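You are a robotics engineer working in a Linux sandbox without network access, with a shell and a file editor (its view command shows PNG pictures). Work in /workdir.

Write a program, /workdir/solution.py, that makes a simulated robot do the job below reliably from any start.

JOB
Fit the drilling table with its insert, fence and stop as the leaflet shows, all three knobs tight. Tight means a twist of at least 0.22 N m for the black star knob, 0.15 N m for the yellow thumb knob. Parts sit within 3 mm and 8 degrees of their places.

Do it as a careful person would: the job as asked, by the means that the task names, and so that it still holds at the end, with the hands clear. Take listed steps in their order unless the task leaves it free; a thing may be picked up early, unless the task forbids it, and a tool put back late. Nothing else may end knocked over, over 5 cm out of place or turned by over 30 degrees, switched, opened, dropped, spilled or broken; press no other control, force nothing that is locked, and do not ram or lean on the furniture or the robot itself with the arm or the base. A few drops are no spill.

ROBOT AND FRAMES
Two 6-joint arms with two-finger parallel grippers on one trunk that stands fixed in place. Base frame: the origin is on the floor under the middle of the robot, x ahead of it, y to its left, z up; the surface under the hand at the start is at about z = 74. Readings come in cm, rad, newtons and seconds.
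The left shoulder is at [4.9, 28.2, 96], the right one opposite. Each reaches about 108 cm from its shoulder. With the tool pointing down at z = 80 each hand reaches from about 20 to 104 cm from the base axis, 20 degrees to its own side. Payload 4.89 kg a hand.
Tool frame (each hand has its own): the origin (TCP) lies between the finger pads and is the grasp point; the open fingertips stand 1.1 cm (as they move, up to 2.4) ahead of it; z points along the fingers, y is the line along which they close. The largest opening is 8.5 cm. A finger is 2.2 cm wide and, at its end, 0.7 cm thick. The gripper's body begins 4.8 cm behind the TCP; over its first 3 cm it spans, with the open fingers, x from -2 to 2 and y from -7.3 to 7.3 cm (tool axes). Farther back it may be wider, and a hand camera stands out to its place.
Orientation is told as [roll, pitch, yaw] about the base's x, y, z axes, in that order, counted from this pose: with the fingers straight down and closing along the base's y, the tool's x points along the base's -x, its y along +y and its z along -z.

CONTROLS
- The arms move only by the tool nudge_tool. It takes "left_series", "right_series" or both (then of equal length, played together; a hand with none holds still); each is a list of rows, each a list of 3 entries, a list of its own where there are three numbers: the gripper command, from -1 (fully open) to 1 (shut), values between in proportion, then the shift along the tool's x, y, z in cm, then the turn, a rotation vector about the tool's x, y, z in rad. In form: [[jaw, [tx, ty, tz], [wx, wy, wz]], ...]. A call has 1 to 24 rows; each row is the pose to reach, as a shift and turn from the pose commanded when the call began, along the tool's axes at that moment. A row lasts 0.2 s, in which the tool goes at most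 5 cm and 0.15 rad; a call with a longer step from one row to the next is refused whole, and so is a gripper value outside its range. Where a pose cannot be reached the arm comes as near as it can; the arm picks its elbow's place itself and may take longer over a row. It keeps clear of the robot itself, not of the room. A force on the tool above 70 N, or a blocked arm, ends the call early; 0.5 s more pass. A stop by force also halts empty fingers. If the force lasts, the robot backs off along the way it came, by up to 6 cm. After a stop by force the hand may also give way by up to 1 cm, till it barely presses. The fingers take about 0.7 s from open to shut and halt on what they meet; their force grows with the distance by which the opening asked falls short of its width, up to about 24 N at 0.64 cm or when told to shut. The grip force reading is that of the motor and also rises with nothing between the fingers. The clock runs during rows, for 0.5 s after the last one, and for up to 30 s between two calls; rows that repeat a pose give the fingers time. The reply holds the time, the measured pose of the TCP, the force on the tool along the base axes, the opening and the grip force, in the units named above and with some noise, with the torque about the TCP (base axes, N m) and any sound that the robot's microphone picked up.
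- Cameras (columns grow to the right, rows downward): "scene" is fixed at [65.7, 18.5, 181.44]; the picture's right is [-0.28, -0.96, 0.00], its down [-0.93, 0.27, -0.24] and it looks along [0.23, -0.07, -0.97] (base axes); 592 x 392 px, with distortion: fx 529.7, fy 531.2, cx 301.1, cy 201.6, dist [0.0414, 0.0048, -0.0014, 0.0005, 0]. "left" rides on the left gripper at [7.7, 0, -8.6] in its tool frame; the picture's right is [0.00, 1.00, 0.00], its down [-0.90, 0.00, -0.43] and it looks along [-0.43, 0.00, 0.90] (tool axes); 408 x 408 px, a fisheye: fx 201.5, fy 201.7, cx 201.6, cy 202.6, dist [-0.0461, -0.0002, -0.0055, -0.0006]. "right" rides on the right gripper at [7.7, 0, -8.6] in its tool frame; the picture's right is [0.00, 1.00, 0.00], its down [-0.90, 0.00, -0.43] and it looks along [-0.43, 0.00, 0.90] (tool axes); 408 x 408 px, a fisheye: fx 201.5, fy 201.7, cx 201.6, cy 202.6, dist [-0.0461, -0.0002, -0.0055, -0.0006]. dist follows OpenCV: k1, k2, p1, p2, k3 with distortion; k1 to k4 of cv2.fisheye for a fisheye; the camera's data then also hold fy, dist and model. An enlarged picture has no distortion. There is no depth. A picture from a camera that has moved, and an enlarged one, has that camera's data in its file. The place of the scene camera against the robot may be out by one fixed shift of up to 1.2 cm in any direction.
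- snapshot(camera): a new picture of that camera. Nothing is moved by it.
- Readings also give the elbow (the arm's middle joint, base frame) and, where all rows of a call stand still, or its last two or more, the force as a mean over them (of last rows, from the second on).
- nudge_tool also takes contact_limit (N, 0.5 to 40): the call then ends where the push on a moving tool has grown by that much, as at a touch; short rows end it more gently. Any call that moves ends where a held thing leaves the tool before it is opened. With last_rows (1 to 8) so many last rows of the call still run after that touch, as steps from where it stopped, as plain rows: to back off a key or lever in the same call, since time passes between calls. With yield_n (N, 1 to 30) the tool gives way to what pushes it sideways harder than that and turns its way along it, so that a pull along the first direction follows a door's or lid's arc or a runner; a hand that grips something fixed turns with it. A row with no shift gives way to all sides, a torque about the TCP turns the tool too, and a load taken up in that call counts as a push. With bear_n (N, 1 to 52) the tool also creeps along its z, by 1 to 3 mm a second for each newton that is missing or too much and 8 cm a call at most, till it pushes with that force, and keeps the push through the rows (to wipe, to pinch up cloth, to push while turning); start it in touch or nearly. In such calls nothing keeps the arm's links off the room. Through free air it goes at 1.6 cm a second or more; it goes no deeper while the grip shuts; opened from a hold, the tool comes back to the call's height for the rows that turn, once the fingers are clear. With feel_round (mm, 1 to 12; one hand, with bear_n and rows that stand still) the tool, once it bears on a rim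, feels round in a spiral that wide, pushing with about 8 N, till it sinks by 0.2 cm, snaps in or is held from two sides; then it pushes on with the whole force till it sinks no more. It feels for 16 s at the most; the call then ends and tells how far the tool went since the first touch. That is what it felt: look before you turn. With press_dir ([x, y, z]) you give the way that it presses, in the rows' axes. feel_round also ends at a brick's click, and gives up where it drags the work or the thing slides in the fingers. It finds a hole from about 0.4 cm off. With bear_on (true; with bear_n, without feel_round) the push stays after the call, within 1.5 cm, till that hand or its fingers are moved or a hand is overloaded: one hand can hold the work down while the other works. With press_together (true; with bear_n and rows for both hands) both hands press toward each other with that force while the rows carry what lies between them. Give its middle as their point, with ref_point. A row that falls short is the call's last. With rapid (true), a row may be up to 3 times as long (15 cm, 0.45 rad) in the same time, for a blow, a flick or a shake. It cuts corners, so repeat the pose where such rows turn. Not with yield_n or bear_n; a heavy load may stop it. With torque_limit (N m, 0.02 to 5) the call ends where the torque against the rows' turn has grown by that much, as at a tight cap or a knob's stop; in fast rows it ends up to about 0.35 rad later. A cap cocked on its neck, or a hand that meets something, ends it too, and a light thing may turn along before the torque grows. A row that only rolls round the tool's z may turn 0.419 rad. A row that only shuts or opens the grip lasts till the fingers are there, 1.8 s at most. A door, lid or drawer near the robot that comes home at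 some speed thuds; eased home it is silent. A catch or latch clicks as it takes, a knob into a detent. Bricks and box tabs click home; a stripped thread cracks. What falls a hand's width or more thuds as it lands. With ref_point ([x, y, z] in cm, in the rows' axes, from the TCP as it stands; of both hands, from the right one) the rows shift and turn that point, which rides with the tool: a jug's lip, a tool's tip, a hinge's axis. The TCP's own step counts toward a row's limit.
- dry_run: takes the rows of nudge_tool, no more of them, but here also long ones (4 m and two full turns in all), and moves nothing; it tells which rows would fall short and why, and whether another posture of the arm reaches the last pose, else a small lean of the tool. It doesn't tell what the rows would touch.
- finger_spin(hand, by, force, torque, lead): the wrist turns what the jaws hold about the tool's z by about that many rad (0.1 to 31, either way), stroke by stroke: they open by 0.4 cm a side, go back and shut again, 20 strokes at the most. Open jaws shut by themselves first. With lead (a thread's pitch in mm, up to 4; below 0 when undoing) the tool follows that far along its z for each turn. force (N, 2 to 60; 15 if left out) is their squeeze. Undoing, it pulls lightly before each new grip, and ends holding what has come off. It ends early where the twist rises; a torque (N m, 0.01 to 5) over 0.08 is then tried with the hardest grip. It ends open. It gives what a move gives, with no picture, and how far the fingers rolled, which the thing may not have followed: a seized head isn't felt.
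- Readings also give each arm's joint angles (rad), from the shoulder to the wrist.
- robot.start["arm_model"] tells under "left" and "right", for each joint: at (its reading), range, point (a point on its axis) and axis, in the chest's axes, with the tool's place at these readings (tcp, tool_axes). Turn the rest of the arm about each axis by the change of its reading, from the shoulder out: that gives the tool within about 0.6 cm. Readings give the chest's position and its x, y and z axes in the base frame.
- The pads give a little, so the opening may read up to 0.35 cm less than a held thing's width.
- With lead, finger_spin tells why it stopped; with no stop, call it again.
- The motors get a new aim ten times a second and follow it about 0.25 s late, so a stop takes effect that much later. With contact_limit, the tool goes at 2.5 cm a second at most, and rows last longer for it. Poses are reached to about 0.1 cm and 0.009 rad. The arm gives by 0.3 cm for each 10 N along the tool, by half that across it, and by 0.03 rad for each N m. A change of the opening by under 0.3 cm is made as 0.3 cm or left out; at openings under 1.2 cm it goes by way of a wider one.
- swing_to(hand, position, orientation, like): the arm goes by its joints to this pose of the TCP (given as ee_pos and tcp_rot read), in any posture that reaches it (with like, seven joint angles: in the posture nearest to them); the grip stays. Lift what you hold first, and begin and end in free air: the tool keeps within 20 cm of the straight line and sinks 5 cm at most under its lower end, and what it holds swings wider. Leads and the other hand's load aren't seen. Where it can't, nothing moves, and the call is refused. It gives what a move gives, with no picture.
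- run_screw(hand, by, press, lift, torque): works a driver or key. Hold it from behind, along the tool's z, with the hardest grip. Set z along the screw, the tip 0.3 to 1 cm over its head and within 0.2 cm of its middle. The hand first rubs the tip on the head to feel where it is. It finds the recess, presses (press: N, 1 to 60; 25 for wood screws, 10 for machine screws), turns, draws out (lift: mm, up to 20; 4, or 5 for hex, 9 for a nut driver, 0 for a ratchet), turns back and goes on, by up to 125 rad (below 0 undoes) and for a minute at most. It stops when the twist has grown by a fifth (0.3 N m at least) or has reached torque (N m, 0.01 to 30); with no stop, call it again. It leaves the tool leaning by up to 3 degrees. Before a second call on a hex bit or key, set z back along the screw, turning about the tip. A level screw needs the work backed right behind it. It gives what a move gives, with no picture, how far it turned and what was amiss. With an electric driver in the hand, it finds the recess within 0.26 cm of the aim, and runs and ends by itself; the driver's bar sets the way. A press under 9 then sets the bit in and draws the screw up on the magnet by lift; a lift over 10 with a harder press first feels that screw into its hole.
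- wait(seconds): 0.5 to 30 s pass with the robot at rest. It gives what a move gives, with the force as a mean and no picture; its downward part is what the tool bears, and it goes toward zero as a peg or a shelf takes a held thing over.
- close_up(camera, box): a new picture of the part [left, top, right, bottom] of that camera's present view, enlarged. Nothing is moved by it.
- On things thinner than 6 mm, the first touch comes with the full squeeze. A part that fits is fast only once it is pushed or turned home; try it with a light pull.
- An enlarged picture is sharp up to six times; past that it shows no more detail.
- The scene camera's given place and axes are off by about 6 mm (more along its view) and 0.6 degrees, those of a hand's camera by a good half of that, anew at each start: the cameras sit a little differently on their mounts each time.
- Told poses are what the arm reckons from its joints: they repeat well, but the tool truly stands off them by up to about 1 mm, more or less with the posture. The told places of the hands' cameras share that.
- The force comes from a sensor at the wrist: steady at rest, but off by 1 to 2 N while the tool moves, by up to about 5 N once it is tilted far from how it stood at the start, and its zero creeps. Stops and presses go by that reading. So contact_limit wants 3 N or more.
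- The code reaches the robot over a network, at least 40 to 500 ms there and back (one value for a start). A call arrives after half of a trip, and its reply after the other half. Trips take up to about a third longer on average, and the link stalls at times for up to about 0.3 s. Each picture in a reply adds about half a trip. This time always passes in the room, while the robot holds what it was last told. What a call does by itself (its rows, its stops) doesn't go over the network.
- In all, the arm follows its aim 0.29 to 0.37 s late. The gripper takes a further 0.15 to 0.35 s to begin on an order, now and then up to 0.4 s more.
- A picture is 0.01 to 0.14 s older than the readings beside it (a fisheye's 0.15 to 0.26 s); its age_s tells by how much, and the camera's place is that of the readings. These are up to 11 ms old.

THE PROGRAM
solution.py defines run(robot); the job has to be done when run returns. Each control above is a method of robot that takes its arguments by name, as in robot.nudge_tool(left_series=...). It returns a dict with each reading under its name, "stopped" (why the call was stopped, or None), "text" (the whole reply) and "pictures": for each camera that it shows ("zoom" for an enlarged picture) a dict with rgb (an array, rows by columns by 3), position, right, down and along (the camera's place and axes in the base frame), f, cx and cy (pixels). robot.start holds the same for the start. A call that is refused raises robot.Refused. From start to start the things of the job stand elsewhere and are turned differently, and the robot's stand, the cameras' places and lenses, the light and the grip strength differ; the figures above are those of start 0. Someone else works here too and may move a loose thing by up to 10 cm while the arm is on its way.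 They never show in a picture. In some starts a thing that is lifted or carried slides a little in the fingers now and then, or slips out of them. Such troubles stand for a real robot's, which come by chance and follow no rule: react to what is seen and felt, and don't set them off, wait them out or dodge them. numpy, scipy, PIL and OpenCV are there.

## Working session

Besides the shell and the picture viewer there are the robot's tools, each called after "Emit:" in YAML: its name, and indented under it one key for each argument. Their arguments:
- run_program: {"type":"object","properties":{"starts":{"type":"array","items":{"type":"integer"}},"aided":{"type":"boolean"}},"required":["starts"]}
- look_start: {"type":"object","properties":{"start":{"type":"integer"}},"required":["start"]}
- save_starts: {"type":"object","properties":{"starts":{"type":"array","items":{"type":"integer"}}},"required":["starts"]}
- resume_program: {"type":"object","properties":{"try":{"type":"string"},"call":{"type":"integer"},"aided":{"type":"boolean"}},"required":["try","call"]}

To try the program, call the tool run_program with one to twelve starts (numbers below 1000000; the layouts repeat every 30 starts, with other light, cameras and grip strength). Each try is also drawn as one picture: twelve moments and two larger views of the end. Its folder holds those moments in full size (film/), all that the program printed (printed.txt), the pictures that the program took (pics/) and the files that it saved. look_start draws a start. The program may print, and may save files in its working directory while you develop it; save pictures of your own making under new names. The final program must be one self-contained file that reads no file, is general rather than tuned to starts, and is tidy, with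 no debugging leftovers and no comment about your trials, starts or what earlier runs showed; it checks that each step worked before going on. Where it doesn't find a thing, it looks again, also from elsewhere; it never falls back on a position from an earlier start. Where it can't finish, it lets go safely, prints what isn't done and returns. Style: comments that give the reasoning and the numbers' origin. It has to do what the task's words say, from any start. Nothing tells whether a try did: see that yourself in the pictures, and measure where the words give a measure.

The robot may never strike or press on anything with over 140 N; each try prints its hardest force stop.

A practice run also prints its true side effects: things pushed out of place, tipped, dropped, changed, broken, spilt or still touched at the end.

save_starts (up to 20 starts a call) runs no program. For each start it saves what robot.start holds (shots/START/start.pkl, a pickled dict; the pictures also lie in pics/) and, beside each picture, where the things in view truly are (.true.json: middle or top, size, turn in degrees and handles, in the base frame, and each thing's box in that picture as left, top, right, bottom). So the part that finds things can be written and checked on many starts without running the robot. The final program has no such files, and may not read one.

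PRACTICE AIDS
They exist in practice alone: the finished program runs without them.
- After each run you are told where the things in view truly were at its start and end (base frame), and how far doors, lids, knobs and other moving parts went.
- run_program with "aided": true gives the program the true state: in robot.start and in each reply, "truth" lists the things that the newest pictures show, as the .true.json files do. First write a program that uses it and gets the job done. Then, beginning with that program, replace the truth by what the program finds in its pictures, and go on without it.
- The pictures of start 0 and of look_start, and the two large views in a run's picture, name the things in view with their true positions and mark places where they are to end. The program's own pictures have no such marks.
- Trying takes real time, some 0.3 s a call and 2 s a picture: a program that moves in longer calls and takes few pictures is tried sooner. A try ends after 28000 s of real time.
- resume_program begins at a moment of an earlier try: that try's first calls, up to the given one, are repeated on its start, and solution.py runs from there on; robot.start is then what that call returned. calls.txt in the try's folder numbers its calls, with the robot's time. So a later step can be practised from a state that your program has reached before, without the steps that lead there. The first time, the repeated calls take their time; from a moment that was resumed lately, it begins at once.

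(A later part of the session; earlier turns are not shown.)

```bash
cd /workdir; cat > dev/show.sh <<'EOF'
grep -v "^    \|^survey\|measure\|update\|^grey\|TRUTH\|pregrasp" $1/printed.txt | cut -c1-${2:-150}
EOF
sh dev/show.sh runs/020_start1; grep "measure.*worth" runs/020_start1/printed.txt | grep -v table | sed 's/\[.*tilt 0.000//' | cut -c1-150
```

```text
calib left [87.45  8.97 76.5 ] yaw -0.023 tilt 0.000 0.9955555555555555 [0.05 0.2  0.08] [-0.0011  0.0027 -0.0007]
calib right [65.04  8.99 76.5 ] yaw -0.001 tilt 0.000 0.994661921708185 [-0.38  0.01  0.25] [ 0.0003 -0.0026 -0.0049]
pick insert (np.float64(1.5707963267948966), 0)
Trying again: the insert has moved
pick insert (np.float64(1.5707963267948966), 0)
pick insert (np.float64(1.5707963267948966), 0)
  hold insert [-0.047  0.038  0.06 ] [-0.002 -0.009 -0.003] matched 1.00
pick insert (np.float64(1.5707963267948966), 0)
  hold insert [-0.073  0.044  0.051] [-0.    -0.009 -0.004] matched 1.00
  hold insert [-0.033 -0.008  0.021] [-0.001 -0.004  0.   ] matched 1.00
  base matched 0.98 [65.09  9.   76.49] yaw 0.000 tilt 0.000 [ 0.032 -0.005  0.   ] -0.001
  lowered insert left 1.15 [0.057 0.015]
  pushed insert left 0.07 [0.027 0.015]
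PUT insert [-4.   0.  -1.4] yaw 0.002 tilt 0.000 (-4.0, 0, -1.4)
pick fence (np.float64(1.5707963267948966), 0)
  hold fence [ 0.018 -0.048 -0.009] [ 0.003  0.004 -0.002] matched 0.97
  hold fence [ 0.09  -0.07   0.059] [ 0.017  0.002 -0.003] matched 0.67
  base matched 1.00 [65.09  8.98 76.51] yaw -0.000 tilt 0.000 [ 0.02  -0.017 -0.   ] -0.001
  lowered fence left 1.66 [-0.03   0.012]
PUT fence [ 3.12  0.05 -0.11] yaw -0.001 tilt 0.000 (3.1, 0, 0)
pick washer (0, 0.2)
  hold washer [-0.031  0.055  0.037] [-0.011 -0.007  0.002] matched 1.00
  hold washer [-0.032 -0.009  0.01 ] [ 0.    -0.002 -0.   ] matched 0.98
  base matched 0.82 [65.09  8.98 76.53] yaw -0.001 tilt 0.000 [ 0.032 -0.001  0.   ] -0.000
  lowered washer left 0.43 [ 0.003 -0.018]
PUT washer [ 6.47 10.02  1.56] yaw -0.004 tilt 0.000 (6.5, 10.0, 1.5)
pick washer (0, 0)
  hold washer [-0.014  0.111  0.057] [ 0.002 -0.002 -0.   ] matched 1.00
  hold washer [-0.029  0.006  0.039] [-0.002 -0.006  0.   ] matched 1.00
  base matched 0.86 [65.06  8.97 76.52] yaw -0.001 tilt 0.000 [ 0.006  0.013 -0.   ] -0.000
  lowered washer left 0.07 [ 0.034 -0.023]
PUT washer [  6.52 -10.05   1.54] yaw 0.001 tilt 0.000 (6.5, -10.0, 1.5)
pick star knob (np.float64(0.0), 0.1)
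  hold star knob [-0.066  0.007  0.091] [ 0.002 -0.002 -0.002] matched 0.87
  hold star knob [-0.01   0.011  0.011] [ 0.001 -0.001 -0.002] matched 0.92
  base matched 0.88 [65.09  9.   76.52] yaw -0.001 tilt 0.000 [ 0.049  0.021 -0.   ] -0.000
  lowered star knob left -0.03 [0.039 0.005]
  spin t=534 [71.42 18.91 83.94] yaw -2.077 tilt 0.011 17.802 7 None
  spin t=605 [71.44 19.03 83.64] yaw -2.073 tilt 0.007 15.708 6 None
   STOP #313 finger_spin the twist at the wrist rose to the torque asked for
  spin t=643 [71.45 18.9  83.64] yaw 0.525 tilt 0.021 4.363 4 the twist at the wrist rose to the torque asked for
  twist [-0.13, 0.0, 0.21]
  twist [-0.25, -0.1, 0.33]
  twist [0.07, 0.14, 0.48]
pick star knob (np.float64(5.235987755982989), 0)
  hold star knob [-0.032  0.048  0.049] [ 0.003 -0.004 -0.006] matched 0.87
  hold star knob [-0.02  -0.023  0.036] [0.006 0.004 0.003] matched 0.88
  base matched 0.88 [65.06  8.88 76.51] yaw -0.005 tilt 0.000 [ 0.005 -0.035  0.   ] -0.000
  lowered star knob left -0.01 [ 0.023 -0.006]
  spin t=767 [71.39 -1.22 83.79] yaw -2.257 tilt 0.004 17.977 7 None
  spin t=835 [71.4  -1.2  83.43] yaw -2.239 tilt 0.000 15.708 6 None
   STOP #352 finger_spin the twist at the wrist rose to the torque asked for
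  spin t=872 [71.39 -1.22 83.29] yaw 0.475 tilt 0.011 4.363 4 the twist at the wrist rose to the torque asked for
  twist [0.54, 0.35, 0.04]
  twist [-0.25, -0.12, 0.35]
  twist [-0.16, -0.07, 0.45]
pick stop (np.float64(0.0), 0)
  hold stop [-0.082  0.1    0.002] [-0.002 -0.009  0.002] matched 1.00
  hold stop [ 0.036  0.012 -0.002] [-0.002  0.002  0.001] matched 1.00
  base matched 0.98 [68.19  8.89 76.38] yaw -0.011 tilt 0.000 [ 0.017 -0.033  0.   ] -0.001
  lowered stop left 0.30 [ 0.003 -0.059]
PUT stop [0.04 3.43 0.26] yaw -0.002 tilt 0.000 (0, 3.5, 0)
pick thumb knob (np.float64(1.0471975511965976), 0.1)
  hold thumb knob [-0.021  0.038  0.059] [-0.014  0.002 -0.009] matched 0.88
  hold thumb knob [-0.029  0.027  0.031] [ 0.006 -0.006 -0.002] matched 0.83
  base matched 0.96 [68.16  8.86 76.36] yaw -0.010 tilt 0.000 [ 0.005 -0.046  0.   ] 0.001
  lowered thumb knob left 0.18 [-0.008  0.03 ]
  pushed thumb knob left 0.18 [-0.008  0.03 ]
  felt chest axes: [[1.0, 0.0, 0.0], [0.0, 1.0, 0.0], [0.0, 0.0, 1.0]] left 0.16
  lowered thumb knob left 0.16
  spin t=1104 [68.06 12.36 86.13] yaw -2.082 tilt 0.003 17.802 7 None
  spin t=1169 [68.06 12.37 85.91] yaw -2.075 tilt 0.014 15.708 6 None
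   STOP #459 finger_spin the twist at the wrist rose to the torque asked for
  spin t=1206 [68.   12.35 85.85] yaw 0.571 tilt 0.019 4.363 4 the twist at the wrist rose to the torque asked for
  twist [0.26, 0.26, 0.16]
  twist [-0.13, -0.03, 0.23]
  twist [-0.21, 0.15, 0.22]
  measure insert  worth 1.00 colour 1.00 [[0.25, 0.28, 0.29], [0.27, 0.28, 0.29], [-0.32, -0.28, -0.18]] bg -0.22
  measure insert  worth 0.96 colour 1.00 [[0.25, 0.26, 0.29], [0.27, 0.28, 0.29], [-0.36, -0.28, -0.24]] bg -0.29
  measure insert  worth 1.00 colour 1.00 [[0.25, 0.27, 0.29], [0.27, 0.28, 0.29], [-0.32, -0.26, -0.19]] bg -0.19
  measure insert  worth 0.97 colour 1.00 [[0.25, 0.27, 0.3], [0.27, 0.28, 0.29], [-0.43, -0.3, -0.25]] bg -0.28
  measure insert  worth 1.00 colour 1.00 [[0.25, 0.28, 0.3], [0.27, 0.28, 0.29], [-0.41, -0.35, -0.23]] bg -0.22
  measure insert  worth 0.97 colour 1.00 [[0.25, 0.27, 0.3], [0.27, 0.28, 0.29], [-0.47, -0.34, -0.28]] bg -0.32
  measure insert [93.11 32.23 76.42] yaw 0.104 tilt 0.009 worth 0.25 colour 0.33 [[-0.09, -0.08, 0.52], [-0.09, -0.07, 0.38], [-1.07, -0.8, -0.64]] bg
  measure insert  worth 0.99 colour 1.00 [[0.26, 0.28, 0.29], [0.28, 0.29, 0.3], [-0.43, -0.41, -0.34]] bg -0.16
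  measure insert  worth 0.98 colour 1.00 [[0.26, 0.27, 0.29], [0.27, 0.29, 0.3], [-0.39, -0.32, -0.27]] bg -0.16
  measure insert  worth 0.00 colour 0.00 [[0.26, 0.26, 0.27], [0.27, 0.28, 0.29], [-0.31, -0.28, -0.26]] bg 0.18
  measure fence  worth 1.00 colour 0.81 [[0.22, 0.26, 0.34], [0.21, 0.24, 0.27], [-0.25, -0.03, 0.09]] bg -0.05
  measure fence  worth 1.00 colour 0.62 [[0.21, 0.23, 0.32], [0.19, 0.21, 0.25], [-0.22, -0.01, 0.06]] bg -0.09
  measure fence  worth 0.97 colour 0.99 [[0.24, 0.27, 0.38], [0.23, 0.25, 0.29], [-0.3, -0.07, 0.02]] bg 0.00
  measure fence  worth 0.99 colour 0.90 [[0.22, 0.26, 0.36], [0.22, 0.24, 0.27], [-0.34, -0.11, -0.03]] bg -0.08
  measure washer  worth 0.94 colour 1.00 [[-0.03, -0.03, -0.03], [-0.07, -0.07, -0.06], [-0.05, 0.0, 0.07]] bg -0.24
  measure washer  worth 0.97 colour 1.00 [[-0.03, -0.03, -0.03], [-0.1, -0.1, -0.1], [0.33, 0.33, 0.33]] bg -0.27
  measure washer  worth 0.93 colour 1.00 [[-0.04, -0.03, -0.03], [-0.06, -0.06, -0.05], [-0.12, -0.07, -0.05]] bg -0.09
  measure washer  worth 0.96 colour 1.00 [[-0.03, -0.03, -0.02], [-0.07, -0.07, -0.06], [-0.15, 0.09, 0.12]] bg -0.17
  measure washer  worth 0.93 colour 1.00 [[-0.04, -0.04, -0.03], [-0.07, -0.07, -0.06], [0.04, 0.07, 0.12]] bg -0.09
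  measure washer  worth 0.97 colour 1.00 [[-0.03, -0.03, -0.03], [-0.08, -0.07, -0.07], [0.23, 0.27, 0.31]] bg -0.12
  measure washer  worth 0.91 colour 1.00 [[-0.04, -0.03, -0.03], [-0.07, -0.06, -0.05], [-0.19, -0.06, -0.02]] bg -0.18
  measure washer  worth 0.97 colour 1.00 [[-0.03, -0.03, -0.02], [-0.07, -0.07, -0.06], [-0.11, 0.13, 0.18]] bg -0.19
  measure star knob  worth 0.87 colour 0.83 [[-0.03, -0.02, -0.02], [-0.07, -0.06, -0.05], [-1.16, -0.82, -0.68]] bg -0.21
  measure star knob  worth 0.89 colour 0.88 [[-0.03, -0.02, -0.02], [-0.07, -0.07, -0.04], [-1.36, -0.43, -0.33]] bg -0.23
  measure star knob  worth 0.88 colour 0.90 [[-0.03, -0.02, -0.02], [-0.07, -0.06, -0.06], [-0.77, -0.73, -0.7]] bg -0.09
  measure star knob  worth 0.86 colour 0.90 [[-0.03, -0.02, -0.02], [-0.07, -0.07, -0.07], [-0.72, -0.67, -0.53]] bg -0.22
  measure fence  worth 0.99 colour 1.00 [[0.24, 0.29, 0.39], [0.23, 0.26, 0.3], [-0.35, -0.14, -0.02]] bg -0.03
  measure fence  worth 0.99 colour 0.89 [[0.23, 0.26, 0.39], [0.22, 0.24, 0.27], [-0.28, -0.05, 0.08]] bg 0.04
  measure stop  worth 0.97 colour 1.00 [[0.6, 0.63, 0.79], [0.23, 0.25, 0.3], [-0.96, -0.54, -0.49]] bg -0.17
  measure stop  worth 0.96 colour 1.00 [[0.53, 0.55, 0.72], [0.19, 0.21, 0.26], [-0.82, -0.44, -0.4]] bg -0.20
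  measure fence  worth 1.00 colour 1.00 [[0.25, 0.35, 0.56], [0.23, 0.25, 0.28], [-0.56, -0.32, -0.09]] bg -0.07
  measure fence  worth 1.00 colour 0.93 [[0.24, 0.33, 0.52], [0.22, 0.24, 0.26], [-0.4, -0.22, 0.0]] bg -0.01
  measure stop  worth 0.94 colour 1.00 [[0.59, 0.62, 0.69], [0.21, 0.24, 0.28], [-0.8, -0.55, -0.5]] bg -0.14
  measure stop  worth 0.97 colour 1.00 [[0.54, 0.59, 0.72], [0.18, 0.21, 0.29], [-0.79, -0.57, -0.44]] bg -0.27
  measure fence  worth 0.99 colour 0.60 [[0.2, 0.31, 0.47], [0.21, 0.24, 0.26], [-0.41, -0.23, 0.03]] bg -0.03
  measure fence  worth 0.98 colour 0.63 [[0.21, 0.29, 0.48], [0.21, 0.23, 0.26], [-0.46, -0.3, -0.03]] bg -0.05
  measure thumb knob  worth 0.96 colour 0.92 [[0.06, 0.06, 0.17], [0.53, 0.61, 0.9], [-0.44, 0.12, 0.15]] bg -0.17
  measure thumb knob  worth 0.86 colour 0.92 [[0.06, 0.07, 0.15], [0.35, 0.52, 0.96], [-0.17, 0.14, 0.16]] bg -0.21
  measure fence  worth 1.00 colour 0.62 [[0.2, 0.29, 0.51], [0.22, 0.25, 0.37], [-0.57, -0.24, -0.03]] bg -0.08
  measure fence  worth 0.99 colour 0.69 [[0.2, 0.27, 0.41], [0.23, 0.25, 0.36], [-0.53, -0.18, -0.04]] bg -0.06
```

```bash
cd /workdir && awk '/^pick insert/{f=1} /^pick washer/{f=0} f' runs/020_start1/printed.txt | grep -v "measure.*worth\|update\|measure table" | cut -c1-165 | head -90; grep -B8 "^pick insert" runs/020_start1/printed.txt | head -9 | cut -c1-120
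```

```text
pick insert (np.float64(1.5707963267948966), 0)
    left t=104.4 [89.23 33.38 83.39] F [0.5 0.5 0.6] gap 5.8  
   TRUTH #69 drilling insert [90.5, 30.4, 75.6] -80.0 0
    left t=109.7 [89.41 33.22 79.22] F [0.6 0.2 0.5] gap 5.8  
    left t=110.9 [89.42 33.22 79.24] F [0.5 0.1 0.4] gap 5.8  
  pregrasp matched 0.10
Trying again: the insert has moved
    left t=113.2 [89.42 33.22 79.19] F [0.6 0.2 0.8] gap 6.61  
    left t=114.5 [89.42 33.22 85.14] F [0.  0.3 0. ] gap 6.61  
    left t=118.7 [89.3  33.11 83.46] F [ 0.  -0.1  0.2] gap 6.61  
    left t=122.7 [90.48 30.57 83.46] F [0.4 0.5 0.6] gap 6.61  
  measure insert [90.66 30.49 74.84] yaw 0.167 tilt 0.000 matched 0.98
pick insert (np.float64(1.5707963267948966), 0)
    left t=125.5 [90.48 30.57 83.46] F [0.4 0.3 0.8] gap 5.8  
   STOP #82 nudge_tool stopped in row 20 (left hand): the force on the tool passed its limit at 70 N (the readings are from after the stop); the commanded pose is no
    left t=130.2 [90.66 30.49 80.48] F [-0.9 -0.1  2.2] gap 5.77 stopped in row 20 (left hand): the force on the tool passed its limit  
Trying again: the left hand was stopped: stopped in row 20 (left hand): the force on the tool passed its limit at 70 N (the readings are from after the stop); the co
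    left t=132.5 [90.67 30.5  80.47] F [0.3 0.7 0.1] gap 6.55  
    left t=133.9 [90.68 30.49 86.48] F [ 0.2  1.  -0.1] gap 6.61  
    left t=137.7 [90.61 30.44 83.4 ] F [0.1 0.  0.7] gap 6.55  
    left t=141.4 [90.52 30.56 83.42] F [0.2 0.  0. ] gap 6.61  
  measure insert [90.63 30.49 74.92] yaw 0.167 tilt 0.000 matched 0.93
pick insert (np.float64(1.5707963267948966), 0)
    left t=144.1 [90.52 30.57 83.42] F [ 0.2  0.  -0.1] gap 5.77  
    left t=149.3 [90.62 30.53 79.2 ] F [0.6 0.2 0.4] gap 5.77  
  pregrasp matched 0.99
    left t=150.8 [90.62 30.53 79.21] F [0.3 0.2 0.2] gap 5.77  
    left t=152.2 [90.53 30.45 79.15] F [0.9 0.2 0.3] gap 5.77  
    left t=154.9 [90.55 30.43 77.82] F [ 0.  -0.1  0.4] gap 5.77  {'contact_limit': 4}
    left t=156.8 [90.55 30.43 77.84] F [-0.1  0.2  0.3] gap 4.99  
   TRUTH #99 drilling insert [90.5, 30.4, 77.1] -80.0 0
    left t=158.6 [90.53 30.44 79.33] F [ 0.2  0.  -0.3] gap 4.99  
  hold insert [-0.047  0.038  0.06 ] [-0.002 -0.009 -0.003] matched 1.00
   TRUTH #101 drilling insert [82.5, 26.4, 74.7] -70.0 0
   STOP #101 nudge_tool stopped in row 7 (left hand): the held thing left the tool; the commanded pose is now the measured one
    left t=161.0 [78.77 21.93 83.54] F [ 0.3 -0.1  0. ] gap 0.0 stopped in row 7 (left hand): the held thing left the tool; the comman 
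Trying again: the left hand was stopped: stopped in row 7 (left hand): the held thing left the tool; the commanded pose is now the measured one
    left t=162.9 [78.79 21.94 83.52] F [ 0.6  0.2 -0.3] gap 0.81  
    left t=164.3 [78.8  21.93 89.55] F [ 0.5  0.4 -0.1] gap 0.81  
    left t=168.0 [90.37 30.38 84.92] F [ 0.  -0.7  0.3] gap 0.81  
    left t=171.0 [90.37 30.38 84.93] F [-0.4 -0.4  0.1] gap 8.53  
    left t=173.6 [85.29 30.55 95.49] F [ 0.2  0.8 -0.4] gap 8.53  
      find insert [82.65 26.47 73.83] yaw 0.348 tilt 0.000 worth 0.82
      find insert [82.65 26.47 73.83] yaw 0.348 tilt 0.000 worth 0.82
      find insert [82.65 26.47 73.83] yaw 0.348 tilt 0.000 worth 0.82
      find insert [82.65 26.46 73.81] yaw 0.345 tilt 0.000 worth 0.87
    left t=177.5 [82.51 26.38 82.35] F [0.6 0.4 0.4] gap 8.53  
    left t=181.2 [82.45 26.57 82.46] F [0.1 0.  0.8] gap 8.53  
  measure insert [82.57 26.51 73.99] yaw 0.346 tilt 0.000 matched 0.95
pick insert (np.float64(1.5707963267948966), 0)
    left t=184.1 [82.45 26.57 82.47] F [0.3 0.  0.7] gap 5.83  
    left t=189.4 [82.57 26.56 78.32] F [0.4 0.1 0.2] gap 5.83  
    left t=190.6 [82.58 26.55 78.33] F [0.6 0.3 0.4] gap 5.83  
  pregrasp matched 1.00
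    left t=192.0 [82.55 26.45 78.23] F [0.2 0.1 0.5] gap 5.83  
    left t=193.4 [82.49 26.57 78.27] F [0.3 0.1 0.2] gap 5.83  
    left t=194.8 [82.49 26.5  78.26] F [0.3 0.5 0.1] gap 5.83  
    left t=197.7 [82.47 26.52 76.88] F [0.9 0.5 1.1] gap 5.83  {'contact_limit': 4}
    left t=199.6 [82.47 26.52 76.92] F [1.  0.6 0.6] gap 4.99  
   TRUTH #127 drilling insert [82.5, 26.4, 76.2] -70.0 0
    left t=201.3 [82.5  26.53 78.4 ] F [ 0.6 -0.3 -0.3] gap 4.99  
  hold insert [-0.073  0.044  0.051] [-0.    -0.009 -0.004] matched 1.00
   TRUTH #129 drilling insert [61.0, 8.8, 78.0] -90.0 1
    left t=205.2 [61.08  8.92 80.19] F [0.2 0.  0.5] gap 4.99  
  hold insert [-0.033 -0.008  0.021] [-0.001 -0.004  0.   ] matched 1.00
  base matched 0.98 [65.09  9.   76.49] yaw 0.000 tilt 0.000 [ 0.032 -0.005  0.   ] -0.001
   TRUTH #132 drilling insert [61.0, 8.8, 77.7] -90.0 1
    left t=207.2 [61.08  8.91 79.93] F [0.2 0.1 0.4] gap 4.99  
    left t=208.6 [61.04  8.92 79.92] F [0.6 0.5 0.3] gap 4.99  
    left t=210.0 [61.03  8.95 79.91] F [0.7 0.  0.4] gap 4.99  
   TRUTH #135 drilling insert [61.0, 8.9, 77.0] -90.0 0
    left t=212.2 [61.1   8.99 79.25] F [-0.1  0.6  0. ] gap 4.99 stopped in row 7 (left hand): the force on the tool changed by as much {'contact_limit': 4}
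  lowered insert left 1.15 [0.057 0.015]
   TRUTH #136 drilling insert [61.0, 8.9, 76.0] -90.0 1
    left t=213.9 [61.07  8.99 78.17] F [ 0.4  0.2 -0.3] gap 4.99  {'bear_n': 8}
  pushed insert left 0.07 [0.027 0.015]
    left t=215.7 [61.07  8.99 78.16] F [0.2 0.1 0.1] gap 5.71  
    left t=216.8 [61.05  9.02 81.57] F [0.6 0.  0. ] gap 5.71  
    left t=218.8 [61.06  9.01 81.59] F [ 0.2 -0.3  0.2] gap 8.53  
    left t=222.3 [61.64  7.33 91.96] F [0.5 0.  0.3] gap 8.53  
    left t=225.9 [61.61 10.6  91.93] F [0.  0.  0.3] gap 8.53  
    left t=229.7 [60.86  8.9  83.7 ] F [ 0.7 -0.3  0.1] gap 8.53  
PUT insert [-4.   0.  -1.4] yaw 0.002 tilt 0.000 (-4.0, 0, -1.4)
    left t=234.6 [93.72 39.74 90.35] F [ 0.  -0.2  0.1] gap 8.53  
    left t=238.2 [93.79 42.67 90.31] F [ 0.6 -0.1  0.1] gap 8.53  
  measure fence [94.1  41.08 74.83] yaw 0.185 tilt 0.000 matched 1.00
pick fence (np.float64(1.5707963267948966), 0)
    left t=241.3 [93.79 42.67 90.32] F [ 0.7 -0.2 -0.1] gap 3.19  
    left t=246.7 [94.12 41.08 84.45] F [0.3 0.5 0.4] gap 3.19  
  pregrasp matched 1.00
  update table [65.05  9.01 76.49] yaw 0.001 tilt 0.000 by [ 0.017  0.019 -0.005] 0.002
   TRUTH #62 orange t-shirt [122.4, 51.0, 77.5] None 0
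    left t=97.3 [89.49 32.66 83.47] F [-0.5  0.1  0.2] gap 2.0  
  measure insert [89.45 33.3  74.82] yaw 0.164 tilt 0.000 worth 1.00 colour 1.00 [[0.25, 0.28, 0.29], [0.27, 0.28, 0.29]
    left t=101.4 [89.23 33.38 83.38] F [0.3 0.6 0.6] gap 2.0  
  measure insert [89.47 33.22 74.86] yaw 0.164 tilt 0.000 worth 0.96 colour 1.00 [[0.25, 0.26, 0.29], [0.27, 0.28, 0.29]
  measure insert [89.44 33.24 74.92] yaw 0.162 tilt 0.000 matched 0.90
  update insert [89.44 33.24 74.92] yaw 0.162 tilt 0.000 by [-0.255  0.514  0.023] -0.017
pick insert (np.float64(1.5707963267948966), 0)
```

```bash
cd /workdir && awk '/^pick fence/{f=1} /^pick washer/{f=0} f' runs/020_start1/printed.txt | grep -v "measure.*worth\|update\|measure table" | cut -c1-140 | sed -n 5,26p; grep "STOP\|TRUTH" runs/020_start1/printed.txt | awk '$2>"#16"' | tail -42 | cut -c1-70 | paste - - 
```

```text
    left t=248.2 [94.04 41.09 84.45] F [-0.2  0.   0. ] gap 3.19  
    left t=253.5 [94.1  41.09 81.19] F [0.2 0.3 0.4] gap 3.19  {'contact_limit': 4}
    left t=257.0 [94.08 41.04 79.24] F [0.6 0.4 0.8] gap 3.19  {'contact_limit': 4}
   TRUTH #162 drilling fence [96.3, 41.4, 78.1] -79.0 0
    left t=259.0 [94.08 41.04 79.26] F [0.2 0.4 1. ] gap 1.8  
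   TRUTH #163 drilling fence [96.3, 41.4, 79.6] -79.0 0
    left t=260.8 [94.04 41.03 80.74] F [ 0.4  0.1 -2.1] gap 1.8  
  hold fence [ 0.018 -0.048 -0.009] [ 0.003  0.004 -0.002] matched 0.97
   TRUTH #165 drilling fence [70.3, 9.0, 82.8] -90.0 0
    left t=265.5 [68.04  9.04 84.68] F [-0.3  0.7 -1.9] gap 1.8  
  hold fence [ 0.09  -0.07   0.059] [ 0.017  0.002 -0.003] matched 0.67
  base matched 1.00 [65.09  8.98 76.51] yaw -0.000 tilt 0.000 [ 0.02  -0.017 -0.   ] -0.001
    left t=267.3 [68.11  9.06 84.52] F [ 1.4 -1.9  1.2] gap 1.8  
   TRUTH #169 drilling fence [70.3, 9.0, 82.5] -90.0 1
    left t=268.7 [68.15  9.06 84.38] F [ 1.5 -1.3 -1.3] gap 1.8  
   TRUTH #170 drilling fence [70.3, 9.0, 80.8] -90.0 1
    left t=272.1 [68.14  9.06 82.65] F [ 0.5 -0.9 -1.8] gap 1.8 stopped in row 13 (left hand): the force on the tool changed by as muc {'con
  lowered fence left 1.66 [-0.03   0.012]
   TRUTH #171 drilling fence [70.3, 9.0, 79.7] -90.0 0
    left t=274.1 [68.14  9.06 82.79] F [0.3 0.5 0.8] gap 2.44  
    left t=275.4 [68.16  9.13 87.75] F [ 0.   0.2 -0.4] gap 2.44  
    left t=277.7 [68.14  9.1  87.76] F [ 0.   0.1 -0.3] gap 8.53  
   TRUTH #99 drilling insert [90.5, 30.4, 77.1] -80.0 0	   TRUTH #162 drilling fence [96.3, 41.4, 78.1] -79.0 0
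   TRUTH #163 drilling fence [96.3, 41.4, 79.6] -79.0 0	   TRUTH #165 drilling fence [70.3, 9.0, 82.8] -90.0 0
   TRUTH #169 drilling fence [70.3, 9.0, 82.5] -90.0 1	   TRUTH #170 drilling fence [70.3, 9.0, 80.8] -90.0 1
   TRUTH #171 drilling fence [70.3, 9.0, 79.7] -90.0 0	   TRUTH #212 fence washer [96.5, -12.4, 77.4] -90.0 1
   TRUTH #214 fence washer [71.4, 19.0, 80.3] -90.0 0	   TRUTH #217 fence washer [71.4, 19.0, 80.0] -91.0 0
   TRUTH #221 fence washer [71.4, 18.9, 78.6] -90.0 0	   TRUTH #222 fence washer [71.4, 18.9, 78.1] -90.0 0
   TRUTH #253 fence washer [89.5, -12.4, 77.4] -90.0 0	   TRUTH #255 fence washer [71.5, -1.1, 80.4] -90.0 0
   TRUTH #258 fence washer [71.4, -1.1, 80.1] -90.0 1	   TRUTH #261 fence washer [71.5, -1.1, 78.3] -90.0 0
   TRUTH #295 black star knob [96.5, -20.5, 78.5] -90.0 0	   TRUTH #297 black star knob [71.4, 19.0, 82.4] -120.0 0
   TRUTH #300 black star knob [71.4, 19.0, 82.1] -120.0 0	   TRUTH #305 black star knob [71.4, 18.9, 81.1] -120.0 0
   TRUTH #311 black star knob [71.4, 18.9, 80.7] -59.0 0	   TRUTH #312 black star knob [71.4, 18.9, 80.4] 120.0 0
   STOP #313 finger_spin the twist at the wrist rose to the torque ask	   TRUTH #339 black star knob [90.5, -25.9, 78.4] -90.0 0
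   TRUTH #341 black star knob [71.4, -1.2, 82.2] -60.0 0	   TRUTH #345 fence washer [71.4, -1.3, 78.1] -90.0 0
   TRUTH #345 black star knob [71.4, -1.2, 81.1] -60.0 0	   TRUTH #350 black star knob [71.4, -1.2, 80.7] -9.0 0
   TRUTH #351 black star knob [71.4, -1.2, 80.4] 172.0 0	   STOP #352 finger_spin the twist at the wrist rose to the torque ask
   TRUTH #386 fence stop [87.3, 47.1, 79.0] -81.0 0	   TRUTH #388 fence stop [67.0, 12.3, 83.8] -91.0 1
   TRUTH #391 fence stop [67.0, 12.3, 83.5] -91.0 0	   TRUTH #396 fence stop [67.0, 12.3, 80.3] -91.0 0
   TRUTH #397 fence stop [67.0, 12.3, 79.3] -91.0 0	   TRUTH #437 yellow thumb knob [96.5, -32.0, 77.8] -89.0 0
   TRUTH #439 yellow thumb knob [68.1, 12.4, 84.7] -120.0 1	   TRUTH #447 yellow thumb knob [68.1, 12.4, 83.9] -120.0 0
   STOP #449 nudge_tool stopped in row 3 (right hand): it sank and bea	   TRUTH #457 yellow thumb knob [68.0, 12.4, 83.6] -60.0 0
   TRUTH #459 yellow thumb knob [68.0, 12.4, 83.3] -147.0 0	   STOP #459 finger_spin the twist at the wrist rose to the torque ask
```

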